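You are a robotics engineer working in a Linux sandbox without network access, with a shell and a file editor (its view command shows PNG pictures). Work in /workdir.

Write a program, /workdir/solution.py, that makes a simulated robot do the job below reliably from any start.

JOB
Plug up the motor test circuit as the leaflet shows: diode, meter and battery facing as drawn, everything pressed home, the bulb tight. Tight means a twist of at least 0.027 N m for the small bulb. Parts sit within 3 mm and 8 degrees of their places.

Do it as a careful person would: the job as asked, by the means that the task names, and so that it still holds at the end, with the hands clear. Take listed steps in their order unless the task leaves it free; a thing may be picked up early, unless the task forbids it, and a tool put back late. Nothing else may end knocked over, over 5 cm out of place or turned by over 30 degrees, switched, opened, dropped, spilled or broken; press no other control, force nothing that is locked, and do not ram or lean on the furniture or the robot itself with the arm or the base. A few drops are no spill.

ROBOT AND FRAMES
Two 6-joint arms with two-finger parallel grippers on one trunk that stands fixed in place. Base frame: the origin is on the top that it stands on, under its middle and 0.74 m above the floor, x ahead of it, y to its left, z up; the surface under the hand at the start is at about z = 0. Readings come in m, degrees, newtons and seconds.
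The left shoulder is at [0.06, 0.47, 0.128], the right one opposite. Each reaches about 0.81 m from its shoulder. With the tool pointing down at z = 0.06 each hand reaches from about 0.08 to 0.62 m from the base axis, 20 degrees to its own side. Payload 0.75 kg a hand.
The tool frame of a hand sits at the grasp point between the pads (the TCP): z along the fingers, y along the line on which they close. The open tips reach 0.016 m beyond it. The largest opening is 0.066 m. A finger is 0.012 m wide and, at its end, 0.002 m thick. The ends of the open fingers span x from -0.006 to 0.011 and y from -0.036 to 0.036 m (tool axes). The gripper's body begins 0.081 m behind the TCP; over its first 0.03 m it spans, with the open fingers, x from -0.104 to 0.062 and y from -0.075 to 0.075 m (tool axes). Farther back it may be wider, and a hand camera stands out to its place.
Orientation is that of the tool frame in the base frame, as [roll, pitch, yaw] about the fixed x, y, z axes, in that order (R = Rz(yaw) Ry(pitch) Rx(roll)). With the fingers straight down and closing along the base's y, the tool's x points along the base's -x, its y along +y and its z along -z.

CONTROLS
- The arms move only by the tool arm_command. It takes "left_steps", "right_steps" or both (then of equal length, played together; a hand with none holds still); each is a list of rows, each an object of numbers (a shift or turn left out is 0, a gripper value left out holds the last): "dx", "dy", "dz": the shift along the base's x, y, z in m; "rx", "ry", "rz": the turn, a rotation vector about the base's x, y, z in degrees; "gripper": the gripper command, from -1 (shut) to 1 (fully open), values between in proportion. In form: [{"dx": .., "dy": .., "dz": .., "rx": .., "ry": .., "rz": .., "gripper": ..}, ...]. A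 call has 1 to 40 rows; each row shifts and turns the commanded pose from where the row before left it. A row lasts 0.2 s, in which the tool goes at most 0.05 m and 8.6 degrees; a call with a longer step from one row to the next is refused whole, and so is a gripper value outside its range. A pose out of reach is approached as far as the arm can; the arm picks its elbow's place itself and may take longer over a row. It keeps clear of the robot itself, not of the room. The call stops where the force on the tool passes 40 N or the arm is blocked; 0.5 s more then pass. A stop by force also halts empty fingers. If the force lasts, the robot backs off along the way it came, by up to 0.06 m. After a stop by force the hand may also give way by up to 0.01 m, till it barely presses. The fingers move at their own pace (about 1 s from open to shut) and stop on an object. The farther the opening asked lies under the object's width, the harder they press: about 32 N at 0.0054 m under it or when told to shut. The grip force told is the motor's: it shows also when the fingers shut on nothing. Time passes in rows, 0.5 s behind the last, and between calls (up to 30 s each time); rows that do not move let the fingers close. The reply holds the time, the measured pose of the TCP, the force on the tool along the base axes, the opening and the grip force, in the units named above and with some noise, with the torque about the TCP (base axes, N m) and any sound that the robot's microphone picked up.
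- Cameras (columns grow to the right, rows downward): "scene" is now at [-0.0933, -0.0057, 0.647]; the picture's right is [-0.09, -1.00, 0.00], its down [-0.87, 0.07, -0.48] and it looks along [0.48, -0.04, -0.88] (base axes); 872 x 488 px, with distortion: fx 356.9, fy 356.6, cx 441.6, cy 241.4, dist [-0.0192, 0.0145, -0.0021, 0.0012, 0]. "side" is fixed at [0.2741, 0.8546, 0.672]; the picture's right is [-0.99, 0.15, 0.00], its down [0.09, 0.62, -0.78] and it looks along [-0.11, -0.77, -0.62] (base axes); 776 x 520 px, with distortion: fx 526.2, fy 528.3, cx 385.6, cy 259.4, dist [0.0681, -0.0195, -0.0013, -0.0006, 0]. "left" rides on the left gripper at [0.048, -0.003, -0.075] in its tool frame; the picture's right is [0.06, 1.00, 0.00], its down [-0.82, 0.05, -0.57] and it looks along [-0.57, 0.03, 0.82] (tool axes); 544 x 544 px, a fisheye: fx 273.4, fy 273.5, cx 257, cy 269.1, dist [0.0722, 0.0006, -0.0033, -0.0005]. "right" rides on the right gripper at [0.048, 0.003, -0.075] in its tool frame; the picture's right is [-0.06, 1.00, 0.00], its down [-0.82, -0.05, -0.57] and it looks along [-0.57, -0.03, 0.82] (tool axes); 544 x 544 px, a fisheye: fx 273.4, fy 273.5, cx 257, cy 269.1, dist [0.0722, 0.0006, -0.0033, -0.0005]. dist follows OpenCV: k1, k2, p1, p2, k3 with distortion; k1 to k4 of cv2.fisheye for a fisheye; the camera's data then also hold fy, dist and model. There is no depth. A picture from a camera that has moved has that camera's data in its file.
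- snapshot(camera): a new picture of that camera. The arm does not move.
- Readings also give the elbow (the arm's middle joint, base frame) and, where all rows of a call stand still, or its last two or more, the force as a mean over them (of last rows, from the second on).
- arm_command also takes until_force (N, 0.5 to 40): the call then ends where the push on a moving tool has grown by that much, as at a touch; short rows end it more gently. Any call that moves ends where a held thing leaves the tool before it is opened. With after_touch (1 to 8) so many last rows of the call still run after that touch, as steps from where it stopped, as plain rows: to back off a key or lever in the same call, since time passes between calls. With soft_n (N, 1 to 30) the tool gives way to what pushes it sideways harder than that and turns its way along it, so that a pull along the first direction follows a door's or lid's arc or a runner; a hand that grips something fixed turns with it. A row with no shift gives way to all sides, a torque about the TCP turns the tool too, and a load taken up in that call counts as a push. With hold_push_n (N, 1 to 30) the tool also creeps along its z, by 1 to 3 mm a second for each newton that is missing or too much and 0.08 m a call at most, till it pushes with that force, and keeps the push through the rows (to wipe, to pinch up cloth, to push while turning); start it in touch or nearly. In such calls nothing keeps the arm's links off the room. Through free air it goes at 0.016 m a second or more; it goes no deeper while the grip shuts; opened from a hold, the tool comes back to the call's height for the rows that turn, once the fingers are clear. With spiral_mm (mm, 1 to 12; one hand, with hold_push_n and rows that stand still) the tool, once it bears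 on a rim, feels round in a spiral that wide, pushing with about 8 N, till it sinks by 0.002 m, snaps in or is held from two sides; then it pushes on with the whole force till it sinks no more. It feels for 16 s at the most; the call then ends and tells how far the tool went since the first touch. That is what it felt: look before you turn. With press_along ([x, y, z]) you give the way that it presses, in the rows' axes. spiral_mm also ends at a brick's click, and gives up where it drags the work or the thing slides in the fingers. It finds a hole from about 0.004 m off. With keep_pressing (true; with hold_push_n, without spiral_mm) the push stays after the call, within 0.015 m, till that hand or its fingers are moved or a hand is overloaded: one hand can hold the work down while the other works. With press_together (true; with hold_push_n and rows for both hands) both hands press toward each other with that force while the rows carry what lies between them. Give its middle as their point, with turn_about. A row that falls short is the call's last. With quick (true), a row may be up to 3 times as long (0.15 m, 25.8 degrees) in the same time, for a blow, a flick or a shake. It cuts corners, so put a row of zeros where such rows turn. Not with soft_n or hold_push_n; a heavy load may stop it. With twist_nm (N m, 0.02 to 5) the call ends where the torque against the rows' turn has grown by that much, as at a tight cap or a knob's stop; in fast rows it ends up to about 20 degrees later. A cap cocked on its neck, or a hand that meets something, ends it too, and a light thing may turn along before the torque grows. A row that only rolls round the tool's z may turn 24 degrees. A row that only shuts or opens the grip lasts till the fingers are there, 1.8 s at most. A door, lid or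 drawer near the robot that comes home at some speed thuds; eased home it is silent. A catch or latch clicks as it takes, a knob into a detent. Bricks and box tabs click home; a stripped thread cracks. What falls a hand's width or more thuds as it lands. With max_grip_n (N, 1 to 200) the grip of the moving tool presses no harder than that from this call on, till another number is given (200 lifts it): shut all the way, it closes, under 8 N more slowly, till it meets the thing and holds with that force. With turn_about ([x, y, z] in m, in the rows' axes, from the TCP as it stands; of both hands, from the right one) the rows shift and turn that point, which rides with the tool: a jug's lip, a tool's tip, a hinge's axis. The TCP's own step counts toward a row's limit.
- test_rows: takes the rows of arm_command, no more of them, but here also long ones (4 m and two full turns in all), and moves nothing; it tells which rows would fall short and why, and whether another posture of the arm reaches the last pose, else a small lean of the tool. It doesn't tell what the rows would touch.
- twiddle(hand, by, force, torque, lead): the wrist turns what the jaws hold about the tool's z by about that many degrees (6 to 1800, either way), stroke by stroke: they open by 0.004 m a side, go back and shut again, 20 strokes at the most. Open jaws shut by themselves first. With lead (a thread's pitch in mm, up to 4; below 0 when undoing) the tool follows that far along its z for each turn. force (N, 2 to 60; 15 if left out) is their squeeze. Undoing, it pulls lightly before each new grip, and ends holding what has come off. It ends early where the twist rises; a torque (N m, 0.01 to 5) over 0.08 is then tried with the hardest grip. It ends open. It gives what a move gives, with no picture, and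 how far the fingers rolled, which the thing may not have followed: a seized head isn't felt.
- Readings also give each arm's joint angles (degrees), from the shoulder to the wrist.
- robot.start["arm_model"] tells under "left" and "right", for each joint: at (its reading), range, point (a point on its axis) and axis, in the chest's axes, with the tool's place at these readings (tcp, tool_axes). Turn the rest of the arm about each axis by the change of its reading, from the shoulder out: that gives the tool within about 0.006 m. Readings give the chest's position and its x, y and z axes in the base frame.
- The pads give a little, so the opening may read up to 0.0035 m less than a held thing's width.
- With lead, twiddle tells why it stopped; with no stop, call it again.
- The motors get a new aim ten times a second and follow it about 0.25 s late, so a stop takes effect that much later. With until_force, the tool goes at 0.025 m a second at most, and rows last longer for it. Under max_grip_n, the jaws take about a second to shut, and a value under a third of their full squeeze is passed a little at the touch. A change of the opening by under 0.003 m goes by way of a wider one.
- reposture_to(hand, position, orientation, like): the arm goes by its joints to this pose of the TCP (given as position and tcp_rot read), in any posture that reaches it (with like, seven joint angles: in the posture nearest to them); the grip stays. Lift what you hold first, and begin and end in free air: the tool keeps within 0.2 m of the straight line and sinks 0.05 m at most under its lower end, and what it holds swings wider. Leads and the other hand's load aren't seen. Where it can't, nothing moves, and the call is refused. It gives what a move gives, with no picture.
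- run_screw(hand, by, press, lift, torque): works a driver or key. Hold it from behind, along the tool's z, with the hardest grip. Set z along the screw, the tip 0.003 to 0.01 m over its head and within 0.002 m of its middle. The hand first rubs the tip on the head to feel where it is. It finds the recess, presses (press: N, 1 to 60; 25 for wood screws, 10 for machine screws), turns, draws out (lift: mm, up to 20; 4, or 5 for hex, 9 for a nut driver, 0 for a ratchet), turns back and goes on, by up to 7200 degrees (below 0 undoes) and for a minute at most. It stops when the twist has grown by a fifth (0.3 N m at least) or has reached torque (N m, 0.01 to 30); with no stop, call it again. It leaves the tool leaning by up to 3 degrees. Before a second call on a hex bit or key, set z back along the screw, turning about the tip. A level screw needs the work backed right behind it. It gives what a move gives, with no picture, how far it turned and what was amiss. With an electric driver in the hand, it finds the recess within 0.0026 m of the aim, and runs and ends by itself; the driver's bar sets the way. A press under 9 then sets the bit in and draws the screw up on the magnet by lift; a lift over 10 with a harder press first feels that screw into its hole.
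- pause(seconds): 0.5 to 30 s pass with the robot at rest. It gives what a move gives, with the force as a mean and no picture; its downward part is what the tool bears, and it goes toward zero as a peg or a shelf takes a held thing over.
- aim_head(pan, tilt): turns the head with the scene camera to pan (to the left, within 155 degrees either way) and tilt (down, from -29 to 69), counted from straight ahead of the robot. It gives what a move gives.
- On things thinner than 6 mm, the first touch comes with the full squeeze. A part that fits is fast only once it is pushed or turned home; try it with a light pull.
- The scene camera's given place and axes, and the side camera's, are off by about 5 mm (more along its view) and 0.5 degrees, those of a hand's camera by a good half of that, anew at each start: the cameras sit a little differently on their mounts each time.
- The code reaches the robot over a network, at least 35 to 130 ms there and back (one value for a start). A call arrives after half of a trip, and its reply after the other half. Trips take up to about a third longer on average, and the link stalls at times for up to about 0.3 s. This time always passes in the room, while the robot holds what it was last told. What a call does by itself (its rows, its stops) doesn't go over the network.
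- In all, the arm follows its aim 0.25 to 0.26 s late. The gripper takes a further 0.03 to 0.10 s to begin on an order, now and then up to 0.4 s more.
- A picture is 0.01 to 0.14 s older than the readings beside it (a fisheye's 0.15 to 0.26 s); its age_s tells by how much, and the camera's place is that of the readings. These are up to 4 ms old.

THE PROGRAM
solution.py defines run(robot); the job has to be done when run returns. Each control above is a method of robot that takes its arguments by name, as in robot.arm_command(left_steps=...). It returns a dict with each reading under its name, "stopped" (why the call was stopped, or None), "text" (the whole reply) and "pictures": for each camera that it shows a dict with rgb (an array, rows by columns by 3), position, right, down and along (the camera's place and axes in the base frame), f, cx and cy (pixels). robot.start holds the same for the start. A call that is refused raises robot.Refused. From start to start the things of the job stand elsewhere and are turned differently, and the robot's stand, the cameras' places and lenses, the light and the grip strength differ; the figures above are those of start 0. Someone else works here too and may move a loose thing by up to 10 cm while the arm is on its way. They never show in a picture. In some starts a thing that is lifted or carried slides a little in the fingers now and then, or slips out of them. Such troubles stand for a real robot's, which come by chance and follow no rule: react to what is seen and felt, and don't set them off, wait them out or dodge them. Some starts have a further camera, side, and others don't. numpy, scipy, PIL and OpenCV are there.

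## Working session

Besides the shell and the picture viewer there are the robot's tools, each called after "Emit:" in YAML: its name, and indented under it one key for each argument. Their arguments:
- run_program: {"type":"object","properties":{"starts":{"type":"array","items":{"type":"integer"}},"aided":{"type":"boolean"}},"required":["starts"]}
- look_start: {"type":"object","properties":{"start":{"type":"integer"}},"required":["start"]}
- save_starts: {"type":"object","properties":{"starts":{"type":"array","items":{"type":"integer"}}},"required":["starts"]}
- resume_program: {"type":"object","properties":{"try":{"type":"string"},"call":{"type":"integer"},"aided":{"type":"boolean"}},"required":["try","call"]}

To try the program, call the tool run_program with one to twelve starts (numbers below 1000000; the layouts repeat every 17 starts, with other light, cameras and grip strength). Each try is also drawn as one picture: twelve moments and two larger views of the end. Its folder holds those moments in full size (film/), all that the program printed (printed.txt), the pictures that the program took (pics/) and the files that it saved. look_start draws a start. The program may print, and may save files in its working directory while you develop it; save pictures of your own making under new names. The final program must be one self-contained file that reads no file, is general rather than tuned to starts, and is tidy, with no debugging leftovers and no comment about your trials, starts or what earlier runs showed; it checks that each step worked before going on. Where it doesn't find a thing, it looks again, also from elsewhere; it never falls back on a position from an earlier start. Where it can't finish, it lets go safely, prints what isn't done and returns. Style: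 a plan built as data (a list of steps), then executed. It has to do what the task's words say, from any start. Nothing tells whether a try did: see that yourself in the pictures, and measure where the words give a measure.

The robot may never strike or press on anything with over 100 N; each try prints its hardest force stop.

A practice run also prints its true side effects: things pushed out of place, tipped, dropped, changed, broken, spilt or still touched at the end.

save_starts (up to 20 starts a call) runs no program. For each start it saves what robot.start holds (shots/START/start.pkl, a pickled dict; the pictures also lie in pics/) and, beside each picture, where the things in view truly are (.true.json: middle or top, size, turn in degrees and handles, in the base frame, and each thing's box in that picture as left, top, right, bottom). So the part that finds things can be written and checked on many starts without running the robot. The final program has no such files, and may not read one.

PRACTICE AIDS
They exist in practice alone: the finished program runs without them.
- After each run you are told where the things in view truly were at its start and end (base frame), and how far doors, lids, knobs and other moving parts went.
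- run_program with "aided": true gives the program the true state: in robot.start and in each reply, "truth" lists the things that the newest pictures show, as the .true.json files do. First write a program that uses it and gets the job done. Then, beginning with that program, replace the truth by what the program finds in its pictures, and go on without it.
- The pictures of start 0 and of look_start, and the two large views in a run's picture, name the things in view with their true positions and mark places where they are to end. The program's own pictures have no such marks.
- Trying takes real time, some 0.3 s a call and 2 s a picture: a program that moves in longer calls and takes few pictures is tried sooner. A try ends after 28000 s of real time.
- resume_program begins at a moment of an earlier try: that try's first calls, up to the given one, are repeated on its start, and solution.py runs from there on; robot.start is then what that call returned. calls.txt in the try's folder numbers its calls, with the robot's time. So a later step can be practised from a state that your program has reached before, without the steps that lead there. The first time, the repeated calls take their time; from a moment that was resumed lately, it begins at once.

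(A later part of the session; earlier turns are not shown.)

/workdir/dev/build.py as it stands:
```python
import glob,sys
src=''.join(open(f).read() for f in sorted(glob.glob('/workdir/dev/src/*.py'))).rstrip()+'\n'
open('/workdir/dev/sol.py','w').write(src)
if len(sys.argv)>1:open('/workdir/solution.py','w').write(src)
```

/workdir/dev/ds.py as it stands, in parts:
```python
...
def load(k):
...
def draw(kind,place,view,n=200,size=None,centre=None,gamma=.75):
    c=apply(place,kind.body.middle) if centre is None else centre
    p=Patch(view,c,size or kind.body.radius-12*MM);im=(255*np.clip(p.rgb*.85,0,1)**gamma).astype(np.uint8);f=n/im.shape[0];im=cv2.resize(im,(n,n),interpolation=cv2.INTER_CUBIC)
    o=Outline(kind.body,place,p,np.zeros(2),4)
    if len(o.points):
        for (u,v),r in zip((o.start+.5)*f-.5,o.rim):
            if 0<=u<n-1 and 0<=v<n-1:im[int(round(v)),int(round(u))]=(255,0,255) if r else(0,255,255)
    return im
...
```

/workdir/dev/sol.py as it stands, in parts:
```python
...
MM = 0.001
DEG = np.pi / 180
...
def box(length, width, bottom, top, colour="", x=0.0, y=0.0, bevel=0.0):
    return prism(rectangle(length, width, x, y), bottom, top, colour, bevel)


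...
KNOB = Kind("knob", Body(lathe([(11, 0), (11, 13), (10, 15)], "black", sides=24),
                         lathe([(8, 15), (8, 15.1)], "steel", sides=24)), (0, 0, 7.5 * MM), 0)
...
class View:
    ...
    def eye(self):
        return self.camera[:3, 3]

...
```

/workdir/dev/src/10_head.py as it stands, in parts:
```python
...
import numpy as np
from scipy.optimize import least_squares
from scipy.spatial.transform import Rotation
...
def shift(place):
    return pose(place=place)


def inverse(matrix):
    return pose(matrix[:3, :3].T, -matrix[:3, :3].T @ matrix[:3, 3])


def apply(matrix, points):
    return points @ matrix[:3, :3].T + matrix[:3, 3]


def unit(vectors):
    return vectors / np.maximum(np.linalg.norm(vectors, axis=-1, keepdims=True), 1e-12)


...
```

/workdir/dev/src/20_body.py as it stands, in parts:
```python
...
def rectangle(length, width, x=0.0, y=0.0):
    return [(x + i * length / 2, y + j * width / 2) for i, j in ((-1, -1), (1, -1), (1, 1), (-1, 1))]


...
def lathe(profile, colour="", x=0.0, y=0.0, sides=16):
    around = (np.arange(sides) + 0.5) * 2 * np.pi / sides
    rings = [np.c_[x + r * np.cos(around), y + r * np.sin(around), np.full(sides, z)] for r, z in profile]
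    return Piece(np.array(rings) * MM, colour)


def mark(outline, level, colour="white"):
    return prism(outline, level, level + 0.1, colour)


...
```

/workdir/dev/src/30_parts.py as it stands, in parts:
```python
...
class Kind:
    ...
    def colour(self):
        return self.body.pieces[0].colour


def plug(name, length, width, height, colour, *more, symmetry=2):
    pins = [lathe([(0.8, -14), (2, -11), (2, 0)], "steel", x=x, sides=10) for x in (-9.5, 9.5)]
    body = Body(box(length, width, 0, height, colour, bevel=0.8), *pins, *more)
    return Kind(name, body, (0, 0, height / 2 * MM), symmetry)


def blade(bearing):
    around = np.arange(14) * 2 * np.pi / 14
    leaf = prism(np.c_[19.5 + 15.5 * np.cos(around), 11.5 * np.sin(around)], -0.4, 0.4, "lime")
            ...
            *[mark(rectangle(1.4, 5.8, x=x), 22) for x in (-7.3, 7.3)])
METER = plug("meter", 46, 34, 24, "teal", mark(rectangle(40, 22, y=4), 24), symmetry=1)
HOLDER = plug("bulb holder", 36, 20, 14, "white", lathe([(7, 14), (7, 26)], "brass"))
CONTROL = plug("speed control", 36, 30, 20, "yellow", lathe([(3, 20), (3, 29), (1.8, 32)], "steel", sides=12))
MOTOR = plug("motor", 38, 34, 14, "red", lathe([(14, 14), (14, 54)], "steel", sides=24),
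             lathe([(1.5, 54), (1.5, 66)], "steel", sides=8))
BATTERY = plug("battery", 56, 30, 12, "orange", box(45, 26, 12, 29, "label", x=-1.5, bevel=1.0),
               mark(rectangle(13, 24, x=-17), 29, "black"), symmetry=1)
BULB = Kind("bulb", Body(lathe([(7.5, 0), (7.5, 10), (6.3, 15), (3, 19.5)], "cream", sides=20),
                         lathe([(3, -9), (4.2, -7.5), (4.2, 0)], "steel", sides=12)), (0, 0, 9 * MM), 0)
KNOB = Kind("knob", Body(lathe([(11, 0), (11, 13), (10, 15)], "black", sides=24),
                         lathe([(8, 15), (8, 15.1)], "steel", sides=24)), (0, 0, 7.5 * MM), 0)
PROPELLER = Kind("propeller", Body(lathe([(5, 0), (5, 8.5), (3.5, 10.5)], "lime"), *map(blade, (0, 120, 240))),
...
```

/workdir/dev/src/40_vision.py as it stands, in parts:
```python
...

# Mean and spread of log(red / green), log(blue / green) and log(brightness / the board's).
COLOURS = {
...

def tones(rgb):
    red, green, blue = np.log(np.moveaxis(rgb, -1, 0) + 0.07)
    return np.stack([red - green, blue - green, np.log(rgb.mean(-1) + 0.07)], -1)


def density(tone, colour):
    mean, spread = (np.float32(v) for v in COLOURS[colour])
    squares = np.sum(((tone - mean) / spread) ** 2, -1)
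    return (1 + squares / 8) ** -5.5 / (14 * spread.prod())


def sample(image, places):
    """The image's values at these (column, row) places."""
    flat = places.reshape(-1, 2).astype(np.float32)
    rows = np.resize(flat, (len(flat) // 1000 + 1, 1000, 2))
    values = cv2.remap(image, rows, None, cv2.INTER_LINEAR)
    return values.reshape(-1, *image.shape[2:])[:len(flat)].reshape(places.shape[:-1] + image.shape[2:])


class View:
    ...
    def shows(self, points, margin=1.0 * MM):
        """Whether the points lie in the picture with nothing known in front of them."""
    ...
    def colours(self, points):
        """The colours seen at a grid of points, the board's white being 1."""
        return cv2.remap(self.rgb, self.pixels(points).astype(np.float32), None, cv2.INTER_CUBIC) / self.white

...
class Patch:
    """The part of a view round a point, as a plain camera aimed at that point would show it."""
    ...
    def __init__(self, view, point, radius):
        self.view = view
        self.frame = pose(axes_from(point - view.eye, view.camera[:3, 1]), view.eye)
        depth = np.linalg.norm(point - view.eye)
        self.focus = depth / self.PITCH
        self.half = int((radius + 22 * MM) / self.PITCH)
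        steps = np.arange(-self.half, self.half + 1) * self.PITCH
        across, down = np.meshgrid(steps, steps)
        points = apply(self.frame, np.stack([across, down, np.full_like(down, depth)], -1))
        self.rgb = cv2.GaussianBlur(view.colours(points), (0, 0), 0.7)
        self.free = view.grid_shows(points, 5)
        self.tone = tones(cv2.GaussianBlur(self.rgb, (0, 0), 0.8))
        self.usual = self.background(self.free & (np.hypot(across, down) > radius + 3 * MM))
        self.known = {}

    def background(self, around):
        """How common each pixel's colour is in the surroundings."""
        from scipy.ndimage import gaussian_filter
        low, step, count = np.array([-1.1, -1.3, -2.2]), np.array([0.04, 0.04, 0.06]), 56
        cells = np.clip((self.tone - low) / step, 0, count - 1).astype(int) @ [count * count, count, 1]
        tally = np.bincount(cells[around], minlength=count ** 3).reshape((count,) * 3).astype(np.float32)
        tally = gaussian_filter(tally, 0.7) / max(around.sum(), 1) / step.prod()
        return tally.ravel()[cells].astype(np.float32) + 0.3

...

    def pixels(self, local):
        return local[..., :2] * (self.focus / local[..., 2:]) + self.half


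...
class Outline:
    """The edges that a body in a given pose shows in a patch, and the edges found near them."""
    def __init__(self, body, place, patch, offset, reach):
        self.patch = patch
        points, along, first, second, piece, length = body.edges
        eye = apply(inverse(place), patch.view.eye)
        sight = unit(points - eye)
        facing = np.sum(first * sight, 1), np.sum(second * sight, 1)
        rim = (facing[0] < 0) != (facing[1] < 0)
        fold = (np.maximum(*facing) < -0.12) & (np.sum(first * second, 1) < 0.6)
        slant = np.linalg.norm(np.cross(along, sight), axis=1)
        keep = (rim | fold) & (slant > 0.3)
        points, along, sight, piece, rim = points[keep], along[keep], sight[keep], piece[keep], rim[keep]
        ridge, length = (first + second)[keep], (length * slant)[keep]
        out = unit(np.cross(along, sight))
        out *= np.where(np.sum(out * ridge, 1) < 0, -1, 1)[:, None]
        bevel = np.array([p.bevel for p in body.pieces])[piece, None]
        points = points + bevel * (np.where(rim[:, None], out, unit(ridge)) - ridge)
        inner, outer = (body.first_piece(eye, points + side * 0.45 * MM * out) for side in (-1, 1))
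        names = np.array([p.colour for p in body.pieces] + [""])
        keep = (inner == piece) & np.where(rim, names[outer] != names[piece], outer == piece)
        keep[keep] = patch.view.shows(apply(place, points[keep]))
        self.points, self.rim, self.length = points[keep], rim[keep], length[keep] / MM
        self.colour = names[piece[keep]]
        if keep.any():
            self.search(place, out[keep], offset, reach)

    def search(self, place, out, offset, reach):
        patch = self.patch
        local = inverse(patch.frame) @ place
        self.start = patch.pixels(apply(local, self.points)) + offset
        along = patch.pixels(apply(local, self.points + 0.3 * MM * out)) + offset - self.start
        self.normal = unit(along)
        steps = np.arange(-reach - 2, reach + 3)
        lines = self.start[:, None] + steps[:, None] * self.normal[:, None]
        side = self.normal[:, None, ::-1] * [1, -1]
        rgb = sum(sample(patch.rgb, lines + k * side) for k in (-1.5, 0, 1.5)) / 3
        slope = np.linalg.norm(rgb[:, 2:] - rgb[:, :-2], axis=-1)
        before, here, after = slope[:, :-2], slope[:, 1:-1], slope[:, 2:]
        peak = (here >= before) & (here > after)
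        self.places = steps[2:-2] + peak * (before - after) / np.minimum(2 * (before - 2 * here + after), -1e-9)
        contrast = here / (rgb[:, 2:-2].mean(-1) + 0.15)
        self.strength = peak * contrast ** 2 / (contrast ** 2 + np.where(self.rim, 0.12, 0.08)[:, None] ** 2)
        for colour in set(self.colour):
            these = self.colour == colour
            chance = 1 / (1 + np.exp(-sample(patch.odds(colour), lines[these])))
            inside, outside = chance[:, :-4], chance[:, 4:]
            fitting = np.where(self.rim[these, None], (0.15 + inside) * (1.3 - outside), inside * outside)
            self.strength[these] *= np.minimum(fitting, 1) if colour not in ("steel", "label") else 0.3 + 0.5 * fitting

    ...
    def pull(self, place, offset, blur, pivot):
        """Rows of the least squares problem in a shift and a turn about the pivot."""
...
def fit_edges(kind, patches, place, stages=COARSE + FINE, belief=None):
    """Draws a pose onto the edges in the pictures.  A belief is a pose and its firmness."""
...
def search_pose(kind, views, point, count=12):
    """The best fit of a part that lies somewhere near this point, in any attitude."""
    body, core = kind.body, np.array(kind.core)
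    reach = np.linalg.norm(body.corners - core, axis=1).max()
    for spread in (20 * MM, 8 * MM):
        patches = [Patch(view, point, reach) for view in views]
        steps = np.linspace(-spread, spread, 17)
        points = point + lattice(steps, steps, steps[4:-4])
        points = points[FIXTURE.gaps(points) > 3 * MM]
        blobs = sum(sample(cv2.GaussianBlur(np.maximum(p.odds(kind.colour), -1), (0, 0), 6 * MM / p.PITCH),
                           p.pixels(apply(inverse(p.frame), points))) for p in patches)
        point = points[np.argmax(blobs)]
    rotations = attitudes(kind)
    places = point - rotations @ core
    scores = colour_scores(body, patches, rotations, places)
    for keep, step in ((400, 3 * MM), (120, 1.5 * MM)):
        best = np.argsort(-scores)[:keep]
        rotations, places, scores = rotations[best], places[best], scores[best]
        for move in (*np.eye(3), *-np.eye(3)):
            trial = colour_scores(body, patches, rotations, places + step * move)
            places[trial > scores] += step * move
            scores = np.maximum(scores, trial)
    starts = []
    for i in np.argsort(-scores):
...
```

View /workdir/v/a.png

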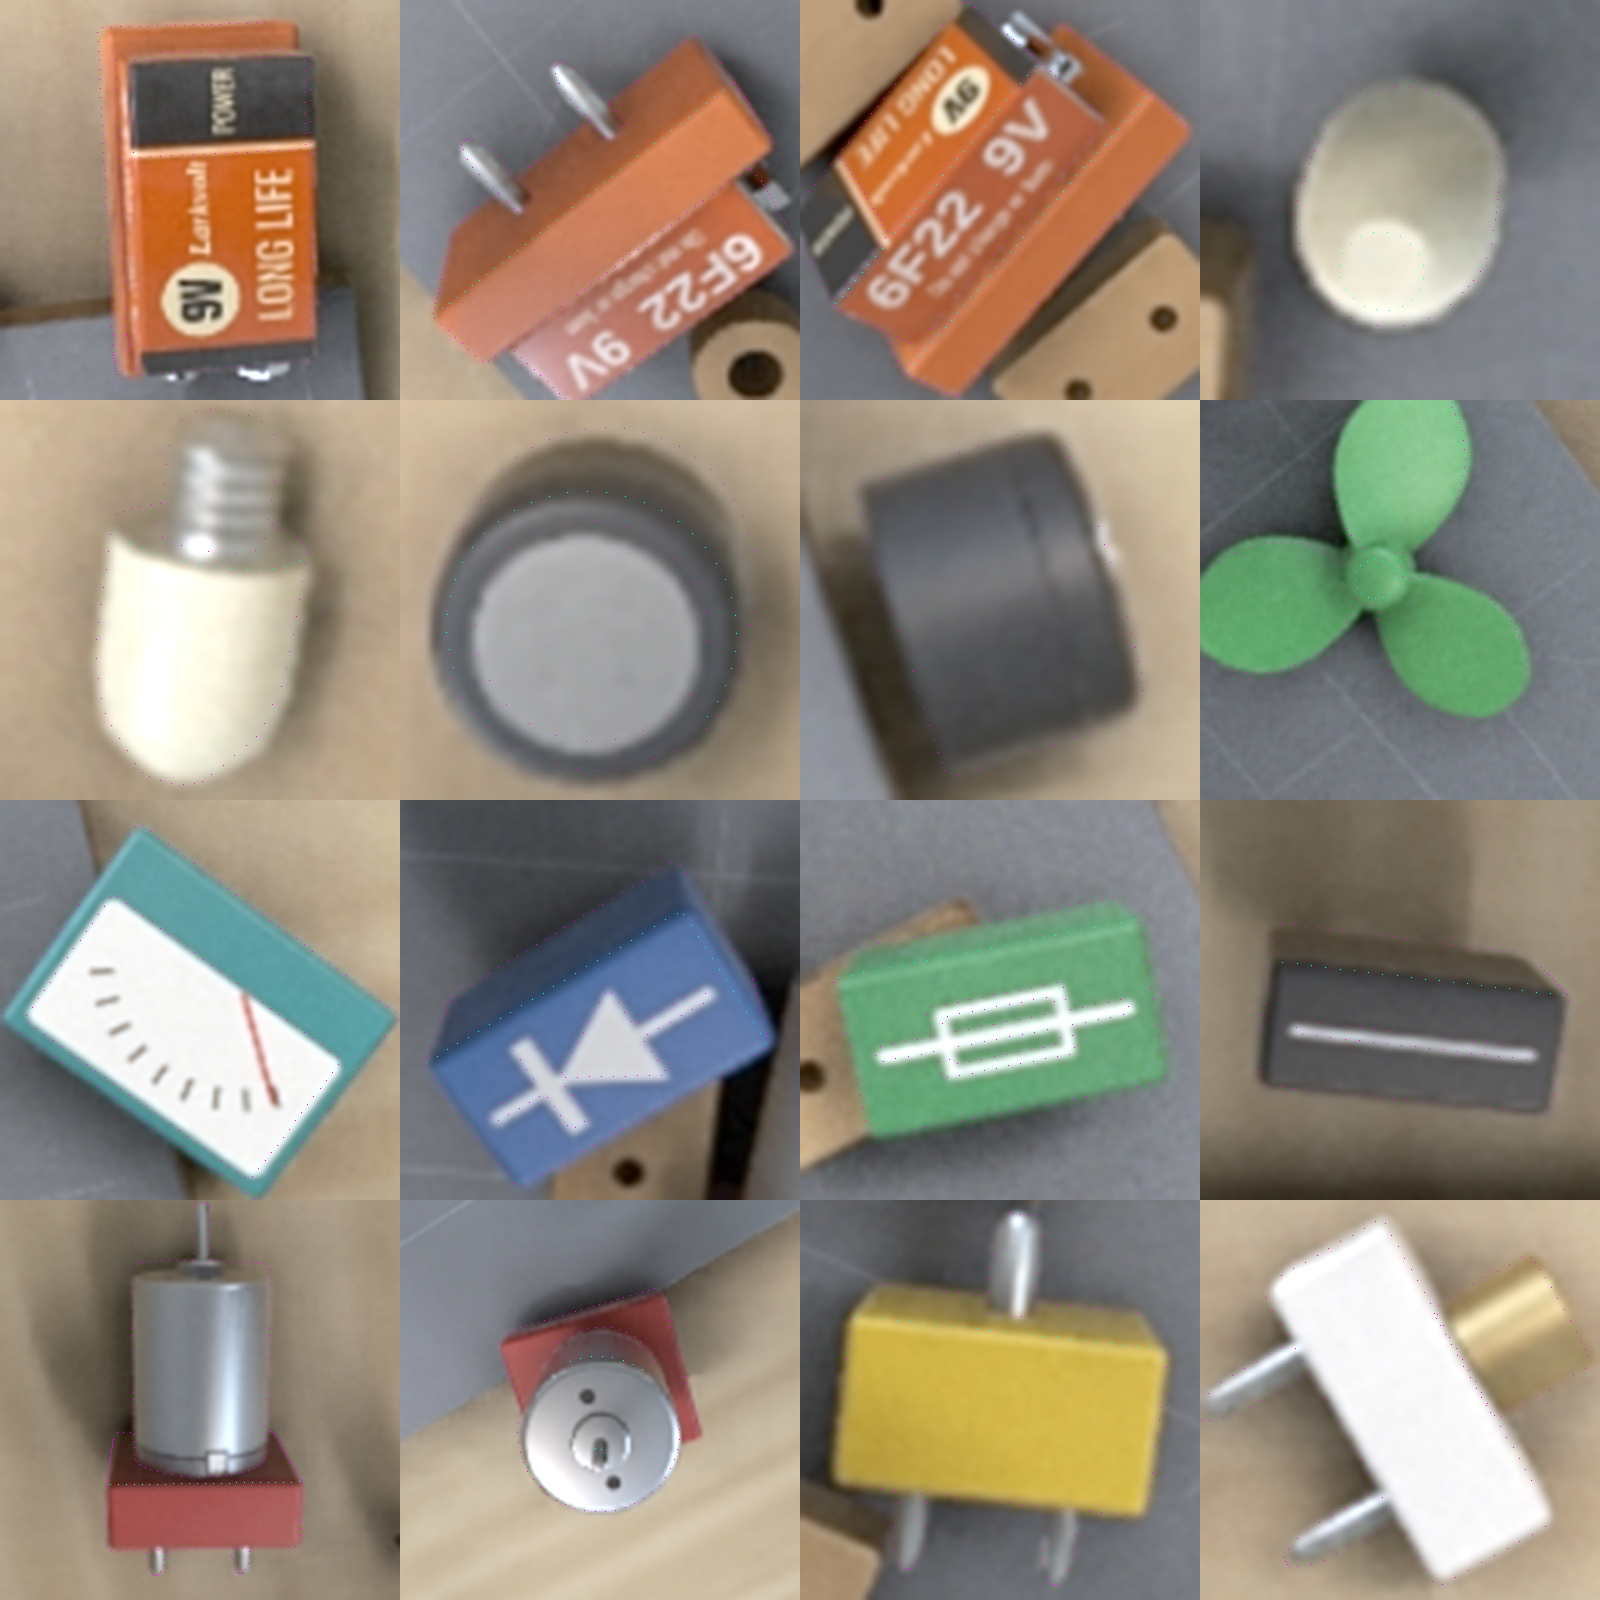

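```bash
cd /workdir/dev; cat > /tmp/a.py <<'EOF'
import sys;sys.path.insert(0,'/workdir/dev')
from ds import *
from multiprocessing import Pool
H=np.array([(x,y+d,28) for x in(90,20,-50) for y in(-320,-230,230,320) for d in(-9.5,9.5)])*MM
R=pickle.load(open('/workdir/data/boot.pkl','rb'))
def one(k):
    L,parts=load(k);out=[];res=[]
    g=np.arange(-20,21)*.0003;G=np.stack(list(np.meshgrid(g,g))+[np.zeros((41,41))],-1)
    for c in H:
        rays=[]
        for v in L:
            w=v['view']
            if v['cam']=='scene' or np.linalg.norm(w.eye-c)>.22 or not w.shows(c[None],.005)[0] or unit(w.eye-c)[2]<.75:continue
            im=w.colours(c+G).mean(-1);m=im<.5*np.median(im)
            if not 80<m.sum()<260 or m[0].any() or m[-1].any() or m[:,0].any() or m[:,-1].any():continue
            p=c+G[m].mean(0);rays.append((w.eye,unit(p-w.eye)))
        if len(rays)>3:
            A=sum(np.eye(3)-np.outer(d,d) for e,d in rays);b=sum((np.eye(3)-np.outer(d,d))@e for e,d in rays);out.append(np.r_[c,np.linalg.solve(A,b)-c]*1000)
    for r in R:
        if r['k']!=k or r['share']<.7:continue
        p=parts[r['i']];kind=p['kind'];P=[Patch(v,p['c'],kind.body.radius) for v in p['views']]
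        s=shift([0,0,-r['err'][2]*MM])@r['place']
        for q in P:
            f=fit_edges(kind,[q],s,belief=(s,np.diag(np.r_[[1/(.05*MM)]*3,[1/(.3*DEG)]*3]**2)))
            q.view.slack=1e-5;f=fit_edges(kind,[q],s,belief=(s,np.diag(np.r_[[1/(2*MM)]*2,1/(.02*MM),[1/(.5*DEG)]*3]**2)))
            o=Outline(kind.body,f.place,q,np.zeros(2),5)
            rows,t,w=o.pull(f.place,np.zeros(2),2,s[:3,3]);d=unit(rows[:,:3])@f.place[:3,:3]
            for i in range(len(t)):
                if w[i]/o.length[i]*8>.5 and o.rim[i]:
                    a=np.abs(d[i]).argmax();pt=o.points[i]*1000
                    sym=kind.symmetry!=1
                    res.append((kind.name,o.colour[i],('r' if kind.symmetry in(0,3) else 'xy'[a] if sym else '-+'[int(d[i,a]>0)]+'xy'[a]) if a<2 else '-+'[int(d[i,2]>0)]+'z',int(np.floor(pt[2]/8))*8 if o.colour[i] in('steel','cream') or kind is KNOB else 0,t[i]*.33))
    return out,res
A=Pool(2).map(one,range(17));E=np.array(sum([a[0] for a in A],[]));res=sum([a[1] for a in A],[])
for y in(-320,-230,230,320):
    m=abs(E[:,1]-y)<15;print(y,m.sum(),np.median(E[m,3:],0).round(2),E[m,3:].std(0).round(2))
D={}
for r in res:D.setdefault(r[0],{}).setdefault(r[1:4],[]).append(r[4])
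for n in D:print(n,'; '.join('%s %s %d: %.2f'%(*k,np.median(v)) for k,v in sorted(D[n].items()) if len(v)>25))
EOF
python3 /tmp/a.py
```

```text
-320 34 [-0.39  0.04  0.27] [1.2  0.51 0.45]
-230 37 [-0.32 -0.13 -0.19] [0.77 0.24 0.47]
230 37 [-0.11  0.04 -0.13] [1.14 0.37 0.47]
320 29 [ 0.43 -0.06  0.03] [1.29 0.36 0.53]
knob black +z 8: -0.09; black -z 0: -0.14; black r 0: -0.24; black r 8: -0.22; steel r 8: -0.26
link black +z 0: -0.17; black -z 0: -0.15; black x 0: -0.20; black y 0: -0.17; steel +z 0: 0.07; steel -z -16: -0.25; steel x -16: -0.22; steel x -8: -0.26; steel x 0: -0.21; steel y -16: 0.08; steel y -8: -0.10; white +z 0: 0.06; white -z 0: -0.17; white x 0: 0.10; white y 0: -0.06
fuse green +z 0: -0.15; green -z 0: -0.14; green x 0: -0.20; green y 0: -0.20; steel +z 0: 0.05; steel -z -16: -0.09; steel x -16: -0.11; steel x -8: -0.19; steel x 0: -0.08; steel y -16: -0.09; white +z 0: 0.11; white -z 0: -0.17; white x 0: -0.33; white y 0: -0.09
battery black +x 0: -0.27; black +y 0: 0.25; black +z 0: -0.09; black -x 0: -0.11; black -y 0: 0.16; black -z 0: 0.09; label +x 0: -0.13; label +y 0: -0.09; label +z 0: -0.04; label -x 0: -0.08; label -y 0: -0.03; label -z 0: -0.05; orange +x 0: -0.07; orange +y 0: -0.06; orange +z 0: -0.15; orange -x 0: -0.19; orange -y 0: -0.09; orange -z 0: -0.06; steel +x -16: -0.18; steel +x -8: -0.17; steel +z 0: 0.00; steel -x -16: -0.18; steel -x -8: -0.24; steel -z -16: -0.13
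meter teal +x 0: -0.10; teal +y 0: -0.15; teal +z 0: -0.09; teal -x 0: -0.13; teal -y 0: -0.23; teal -z 0: 0.03; white +x 0: 0.34; white +y 0: -0.59; white +z 0: 0.03; white -x 0: 0.41; white -y 0: -0.16; white -z 0: -0.03
bulb holder brass +z 0: -0.19; brass -z 0: 0.03; brass x 0: 0.01; steel +z 0: 0.11; steel -z -16: -0.25; steel x -16: -0.13; steel x -8: -0.17; white +z 0: -0.04; white -z 0: -0.05; white x 0: -0.11; white y 0: -0.03
bulb cream +z 16: -0.46; cream -z 0: -0.07; cream r 0: 0.21; cream r 8: 0.31; steel r -8: 0.16
resistor purple +z 0: -0.24; purple -z 0: -0.18; purple x 0: -0.26; purple y 0: -0.23; steel +z 0: 0.07; steel -z -16: -0.28; steel x -16: -0.17; steel x -8: -0.22; white +z 0: 0.12; white -z 0: 0.01
propeller lime r 0: 0.02
motor red +z 0: -0.18; red -z 0: -0.04; red x 0: -0.27; red y 0: -0.31; steel +z 0: 0.10; steel +z 48: -0.12; steel +z 64: -0.23; steel -z -16: -0.30; steel -z 8: -0.28; steel x -16: -0.23; steel x -8: -0.24; steel x 8: -0.17; steel x 16: -0.06; steel x 24: -0.04; steel x 32: -0.04; steel x 40: -0.04; steel x 48: -0.15; steel x 56: -0.38; steel x 64: -0.51; steel y -16: -0.18; steel y -8: -0.12; steel y 16: -0.14; steel y 24: 0.00; steel y 32: -0.03; steel y 40: -0.11; steel y 48: -0.19
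speed control steel +z 0: -0.01; steel +z 32: -0.16; steel -z -16: -0.19; steel x -16: -0.19; steel x -8: -0.19; steel x 16: -0.10; steel x 24: -0.13; steel y -16: -0.38; steel y -8: -0.10; steel y 16: 0.01; steel y 24: -0.14; yellow +z 0: -0.08; yellow -z 0: -0.07; yellow x 0: -0.23; yellow y 0: -0.20
diode blue +x 0: -0.29; blue +y 0: -0.16; blue +z 0: -0.24; blue -x 0: -0.24; blue -y 0: -0.23; blue -z 0: -0.12; steel +x -16: -0.15; steel +x -8: -0.22; steel +z 0: -0.02; steel -x -16: -0.22; steel -x -8: -0.24; steel -z -16: -0.42; white +x 0: -0.21; white +y 0: 0.01; white +z 0: 0.08; white -x 0: -0.03; white -y 0: 0.03; white -z 0: 0.06
```

```bash
cd /workdir/dev; cp /tmp/a.py resid.py; python3 - <<'EOF'
import re
f='src/40_vision.py';s=open(f).read()
a=s.index('# Mean and spread');b=s.index('def tones')
s=s[:a]+'''# Means of log(red / green), log(blue / green) and log(brightness / the board's), then the
# spreads in saturation, in hue and in brightness.
COLOURS = {
    "black": ((0.015, -0.01, -1.14), (0.08, 0.025, 0.23)),
    "white": ((0.005, -0.01, -0.03), (0.05, 0.02, 0.27)),
    "steel": ((0.005, -0.01, -0.45), (0.1, 0.04, 0.36)),
    "brass": ((0.12, -0.33, -0.52), (0.08, 0.03, 0.36)),
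    "cream": ((0.03, -0.12, -0.17), (0.04, 0.018, 0.26)),
    "blue": ((-0.3, 0.36, -0.85), (0.16, 0.04, 0.26)),
    "purple": ((0.21, 0.42, -0.8), (0.13, 0.04, 0.3)),
    "green": ((-0.44, -0.33, -0.75), (0.15, 0.06, 0.24)),
    "lime": ((-0.55, -0.46, -0.58), (0.11, 0.035, 0.22)),
    "teal": ((-0.47, 0.0, -0.65), (0.16, 0.05, 0.24)),
    "yellow": ((0.18, -0.82, -0.58), (0.18, 0.04, 0.25)),
    "red": ((0.68, -0.06, -0.96), (0.18, 0.06, 0.3)),
    "orange": ((0.54, -0.39, -0.6), (0.13, 0.04, 0.24)),
    "label": ((0.49, -0.38, -0.54), (0.28, 0.07, 0.3)),
}


'''+s[b:]
s=s.replace('''    squares = np.sum(((tone - mean) / spread) ** 2, -1)
''','''    c, s = unit(mean[:2])
    squares = np.sum(((tone - mean) @ np.float32([[c, -s, 0], [s, c, 0], [0, 0, 1]]) / spread) ** 2, -1)
''')
s=s.replace('''        self.rgb = cv2.GaussianBlur(view.colours(points), (0, 0), 0.7)
''','''        rgb = view.colours(points)
        self.light = cv2.GaussianBlur(rgb ** 2.2, (0, 0), 0.7)
''').replace("tones(cv2.GaussianBlur(self.rgb, (0, 0), 0.8))","tones(cv2.GaussianBlur(rgb, (0, 0), 1.0))")
s=s.replace('''        rgb = sum(sample(patch.rgb, lines + k * side) for k in (-1.5, 0, 1.5)) / 3
        slope = np.linalg.norm(rgb[:, 2:] - rgb[:, :-2], axis=-1)
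''','''        light = sum(sample(patch.light, lines + k * side) for k in (-1.5, 0, 1.5)) / 3
        slope = np.linalg.norm(light[:, 2:] - light[:, :-2], axis=-1)
''').replace("contrast = here / (rgb[:, 2:-2].mean(-1) + 0.15)","contrast = here / (3.2 * light[:, 2:-2].mean(-1) + 0.06)")
s=s.replace("        from scipy.ndimage import gaussian_filter\n","")
open(f,'w').write(s)
f='src/10_head.py';s=open(f).read();s=s.replace("from scipy.optimize","from scipy.ndimage import gaussian_filter\nfrom scipy.optimize");open(f,'w').write(s)
f='src/30_parts.py';s=open(f).read()
s=s.replace("mark(rectangle(40, 22, y=4), 24)","mark(rectangle(40.5, 21, y=3.7), 24)").replace("[(7.5, 0), (7.5, 10), (6.3, 15), (3, 19.5)]","[(7.5, 0), (7.7, 9), (6.6, 14.5), (3.2, 19)]")
s=s.replace('''box(45, 26, 12, 29, "label", x=-1.5, bevel=1.0),
               mark(rectangle(13, 24, x=-17), 29, "black"), symmetry=1)''','''box(45, 26, 12, 29, "label", x=-1.5, bevel=1.0),
               mark(rectangle(12.6, 24.6, x=-17.1), 29, "black"), mark(rectangle(2.4, 24.6, x=19.2), 29, "black"),
               lathe([(5.6, 29), (5.6, 29.1)], "cream", x=11.5, y=-4.2),
               *[box(3.4, 7, 17, 24, "steel", x=22.7, y=y) for y in (-6.3, 6.3)], symmetry=1)''')
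s=s.replace('''lathe([(14, 14), (14, 54)], "steel", sides=24),
             lathe([(1.5, 54), (1.5, 66)], "steel", sides=8))''','''lathe([(14, 14), (14, 52)], "steel", sides=24),
             lathe([(5, 52), (5, 54)], "steel", sides=12), lathe([(1.2, 54), (1.2, 66)], "steel", sides=8))''')
open(f,'w').write(s)
s=open('ds.py').read().replace("p.rgb*.85","p.light**.4545*.85");open('ds.py','w').write(s)
EOF
python3 build.py; python3 boot.py | tail -16; python3 resid.py | tail -12
```

```text
battery [ 0.1 -0.5 -1.3] [0.67 0.7  0.73]
bulb [ 0.2 -0.1  0.8] [0.68 0.81 0.95]
bulb holder [ 0.3 -0.4 -1.9] [0.67 0.77 0.83]
diode [-0.1  0.6 -2.5] [0.25 0.79 0.84]
fuse [-0.1 -0.3 -2.1] [0.72 0.73 0.82]
knob [ 0.1 -0.5 -2.2] [0.81 0.88 0.93]
link [ 0.1  0.2 -1.2] [0.13 0.63 0.75]
meter [ 0.4 -0.  -0.7] [0.66 0.92 0.94]
motor [ 0.   0.2 -2.5] [0.39 0.76 0.8 ]
propeller [-2.3  0.9 -1. ] [0.7  0.71 0.73]
resistor [-0.4  0.5 -3.1] [0.46 0.77 0.81]
speed control [-0.1  0.5 -2.6] [0.01 0.83 0.9 ]
[[-0.276 -0.002 -1.618]
 [ 0.846  0.809 -1.312]
 [ 1.062 -1.161  1.265]
 [ 0.294  0.471 -0.302]]
knob black +z 8: -0.07; black -z 0: -0.05; black r 0: -0.16; black r 8: -0.11; steel +z 8: 0.02; steel r 8: -0.39
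link black +z 0: -0.14; black -z 0: -0.13; black x 0: -0.12; black y 0: -0.07; steel +z 0: -0.05; steel -z -16: -0.28; steel x -16: -0.23; steel x -8: -0.31; steel x 0: -0.23; steel y -16: 0.02; steel y -8: -0.09; white +z 0: 0.21; white -z 0: -0.29; white x 0: -0.05; white y 0: -0.20
fuse green +z 0: -0.18; green -z 0: -0.18; green x 0: -0.17; green y 0: -0.20; steel +z 0: -0.04; steel -z -16: -0.06; steel x -16: -0.16; steel x -8: -0.24; steel y -16: -0.23; white +z 0: 0.10; white -z 0: -0.25; white x 0: -0.35; white y 0: -0.24
battery black +x 0: -0.16; black +y 0: 0.28; black +z 0: -0.24; black -x 0: 0.09; black -y 0: 0.15; black -z 0: 0.24; label +x 0: -0.22; label +y 0: -0.03; label +z 0: -0.17; label -x 0: -0.18; label -y 0: -0.10; label -z 0: -0.14; orange +x 0: -0.14; orange +y 0: -0.14; orange +z 0: -0.17; orange -x 0: -0.24; orange -y 0: -0.06; orange -z 0: -0.14; steel +x -16: -0.20; steel +x -8: -0.15; steel +x 16: -0.15; steel +x 24: -0.15; steel +z 0: 0.05; steel -x -16: -0.30; steel -x -8: -0.27; steel -x 16: 0.24; steel -z -16: -0.40
meter teal +x 0: -0.11; teal +y 0: -0.13; teal +z 0: -0.13; teal -x 0: -0.10; teal -y 0: -0.15; teal -z 0: 0.00; white +x 0: 0.03; white +y 0: -0.09; white +z 0: 0.05; white -x 0: 0.04; white -y 0: -0.10; white -z 0: 0.07
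bulb holder brass +z 0: -0.19; brass -z 0: 0.10; brass x 0: -0.06; steel +z 0: 0.19; steel -z -16: -0.33; steel x -16: -0.17; steel x -8: -0.24; white +z 0: -0.18; white -z 0: -0.22; white x 0: -0.28; white y 0: -0.20
bulb cream +z 16: -0.30; cream -z 0: -0.08; cream r 0: 0.09; cream r 8: 0.12; steel r -8: 0.18
resistor purple +z 0: -0.36; purple -z 0: -0.20; purple x 0: -0.28; purple y 0: -0.19; steel +z 0: -0.13; steel -z -16: -0.30; steel x -16: -0.26; steel x -8: -0.32; white +z 0: 0.02; white -z 0: -0.11
propeller lime r 0: -0.02
motor red +z 0: -0.23; red -z 0: -0.15; red x 0: -0.23; red y 0: -0.25; steel +z 0: -0.04; steel +z 48: -0.33; steel +z 64: -0.19; steel -z -16: -0.32; steel -z 8: -0.42; steel x -16: -0.23; steel x -8: -0.28; steel x 8: -0.20; steel x 16: -0.19; steel x 24: -0.15; steel x 32: -0.14; steel x 40: -0.13; steel x 48: -0.20; steel x 56: -0.34; steel x 64: -0.42; steel y -16: -0.24; steel y -8: -0.22; steel y 16: -0.09; steel y 24: -0.02; steel y 40: -0.20; steel y 48: -0.29
speed control steel +z 0: 0.08; steel +z 32: -0.24; steel -z -16: -0.27; steel x -16: -0.14; steel x -8: -0.11; steel x 16: -0.04; steel x 24: -0.09; steel y -16: -0.30; steel y -8: -0.12; steel y 16: 0.05; steel y 24: -0.05; yellow +z 0: -0.12; yellow -z 0: -0.23; yellow x 0: -0.32; yellow y 0: -0.29
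diode blue +x 0: -0.26; blue +y 0: -0.22; blue +z 0: -0.35; blue -x 0: -0.22; blue -y 0: -0.17; blue -z 0: -0.21; steel +x -16: -0.30; steel +x -8: -0.34; steel +z 0: 0.01; steel -x -16: -0.20; steel -x -8: -0.30; steel -z -16: -0.43; white +x 0: -0.29; white +y 0: -0.14; white +z 0: 0.05; white -x 0: -0.15; white -y 0: -0.10; white -z 0: -0.02
```

```bash
cd /workdir/dev; python3 - <<'EOF'
f='src/40_vision.py';s=open(f).read()
s=s.replace("(3.2 * light[:, 2:-2].mean(-1) + 0.06)","(2.6 * light[:, 2:-2].mean(-1) + 0.05)")
s=s.replace("points = points + bevel * (np.where(rim[:, None], out, unit(ridge)) - ridge)","points = points + bevel * (np.where(rim[:, None], out, unit(ridge)) - 1.25 * ridge)")
s=s.replace("side * 0.45 * MM * out) for side in (-1, 1))","side * out) for side in (-0.45 * MM, 0.45 * MM + bevel))")
s=s.replace('''        blobs = sum(sample(cv2.GaussianBlur(np.maximum(p.odds(kind.colour), -1), (0, 0), 6 * MM / p.PITCH),
                           p.pixels(apply(inverse(p.frame), points))) for p in patches)
''','''        blobs = sum(sample(p.blobs(kind), p.pixels(apply(inverse(p.frame), points))) for p in patches)
''')
s=s.replace('''    def pixels(self, local):
''','''    def blobs(self, kind):
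        """For each pixel, how much of the part's chief colours lies round it."""
        odds = np.maximum.reduce([self.odds(colour) for colour in kind.chief_colours])
        return cv2.GaussianBlur(np.clip(odds, -1, 2), (0, 0), kind.girth / 3 / self.PITCH)

    def pixels(self, local):
''')
s=s.replace("((400, 3 * MM), (120, 1.5 * MM))","((600, 4 * MM), (250, 3 * MM), (120, 1.5 * MM))")
open(f,'w').write(s)
f='src/30_parts.py';s=open(f).read()
s=s.replace("[(0.8, -14), (2, -11), (2, 0)]","[(0.7, -13.8), (1.75, -11), (1.75, 0)]").replace("[(8, 15), (8, 15.1)]","[(7.7, 15), (7.7, 15.1)]").replace("[(11, 0), (11, 13), (10, 15)]","[(10.9, 0), (10.9, 13), (9.9, 15)]").replace("[(1.2, 54), (1.2, 66)]","[(1, 54), (1, 66)]")
s=s.replace('''        return self.body.pieces[0].colour
''','''        return self.body.pieces[0].colour

    @property
    def chief_colours(self):
        return {"meter": ("teal", "white"), "battery": ("orange", "label")}.get(self.name, (self.colour,))

    @property
    def girth(self):
        """The mean size of the first and chief piece."""
        return max(np.ptp(self.body.pieces[0].rings, axis=(0, 1)).mean(), self.body.radius * 0.7)
''')
s=s.replace("(0, 0, height / 2 * MM), symmetry)","(0, 0, (core or height / 2) * MM), symmetry)").replace("*more, symmetry=2)","*more, symmetry=2, core=None)").replace("for y in (-6.3, 6.3)], symmetry=1)","for y in (-6.3, 6.3)], symmetry=1, core=13)")
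open(f,'w').write(s)
EOF
python3 build.py; time python3 ev1.py
```

```text
battery        n 17 bad 0 err [ 0.5 -0.2 -0.2] [1.  0.6 0.9] tilt 1.1 score [293. 473.] margin [  2.  38. 106.] share [0.71 0.79] t 1.7
bulb           n 17 bad 4 err [ 0.3 -0.1  1.6] [0.9 0.5 0.6] tilt 0.2 score [ 71. 113.] margin [23. 23. 29.] share [0.85 0.99] t 0.4
bulb holder    n 17 bad 0 err [ 0.4 -0.1 -0.8] [1.2 0.7 0.9] tilt 1.1 score [266. 327.] margin [ 75. 116. 142.] share [0.71 0.86] t 0.9
diode          n 17 bad 2 err [-0.2  0.3 -1.3] [1.  0.9 0.9] tilt 1.5 score [183. 343.] margin [ 0.  1. 11.] share [0.81 0.91] t 1.1
fuse           n 17 bad 0 err [ 0.1 -0.1 -0.7] [1.3 0.9 1. ] tilt 1.4 score [242. 311.] margin [ 29.  45. 104.] share [0.79 0.86] t 1.0
knob           n 17 bad 0 err [ 0.2 -0.4 -0.8] [0.7 0.6 1.1] tilt 0.9 score [109. 203.] margin [ 4. 84. 93.] share [0.82 0.96] t 0.4
link           n 68 bad 24 err [ 0.  -0.  -0.3] [1.3 0.8 1.5] tilt 2.4 score [-38. 229.] margin [15. 50. 85.] share [0.5  0.81] t 0.9
meter          n 17 bad 1 err [0.1 0.3 0.4] [1.1 0.4 0.7] tilt 0.4 score [379. 642.] margin [ 17. 314. 362.] share [0.87 0.97] t 1.2
motor          n 17 bad 2 err [ 0.   0.1 -1.8] [1.  0.5 0.9] tilt 0.8 score [342. 442.] margin [ 83.  93. 121.] share [0.76 0.84] t 1.5
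propeller      n 17 bad 17 err [-1.3 -1.7 -1.6] [3.7 4.1 0.9] tilt 37.1 score [342. 380.] margin [ 4.  9. 13.] share [0.64 0.75] t 1.0
resistor       n 17 bad 2 err [-0.2  0.1 -1.4] [0.7 0.8 1.3] tilt 1.2 score [264. 328.] margin [57. 68. 97.] share [0.72 0.88] t 0.9
speed control  n 17 bad 3 err [-0.5  0.3 -1. ] [1.5 0.7 0.5] tilt 0.7 score [336. 380.] margin [ 8. 32. 45.] share [0.82 0.94] t 0.9
real	2m16.254s
user	4m13.414s
sys	0m2.860s
```

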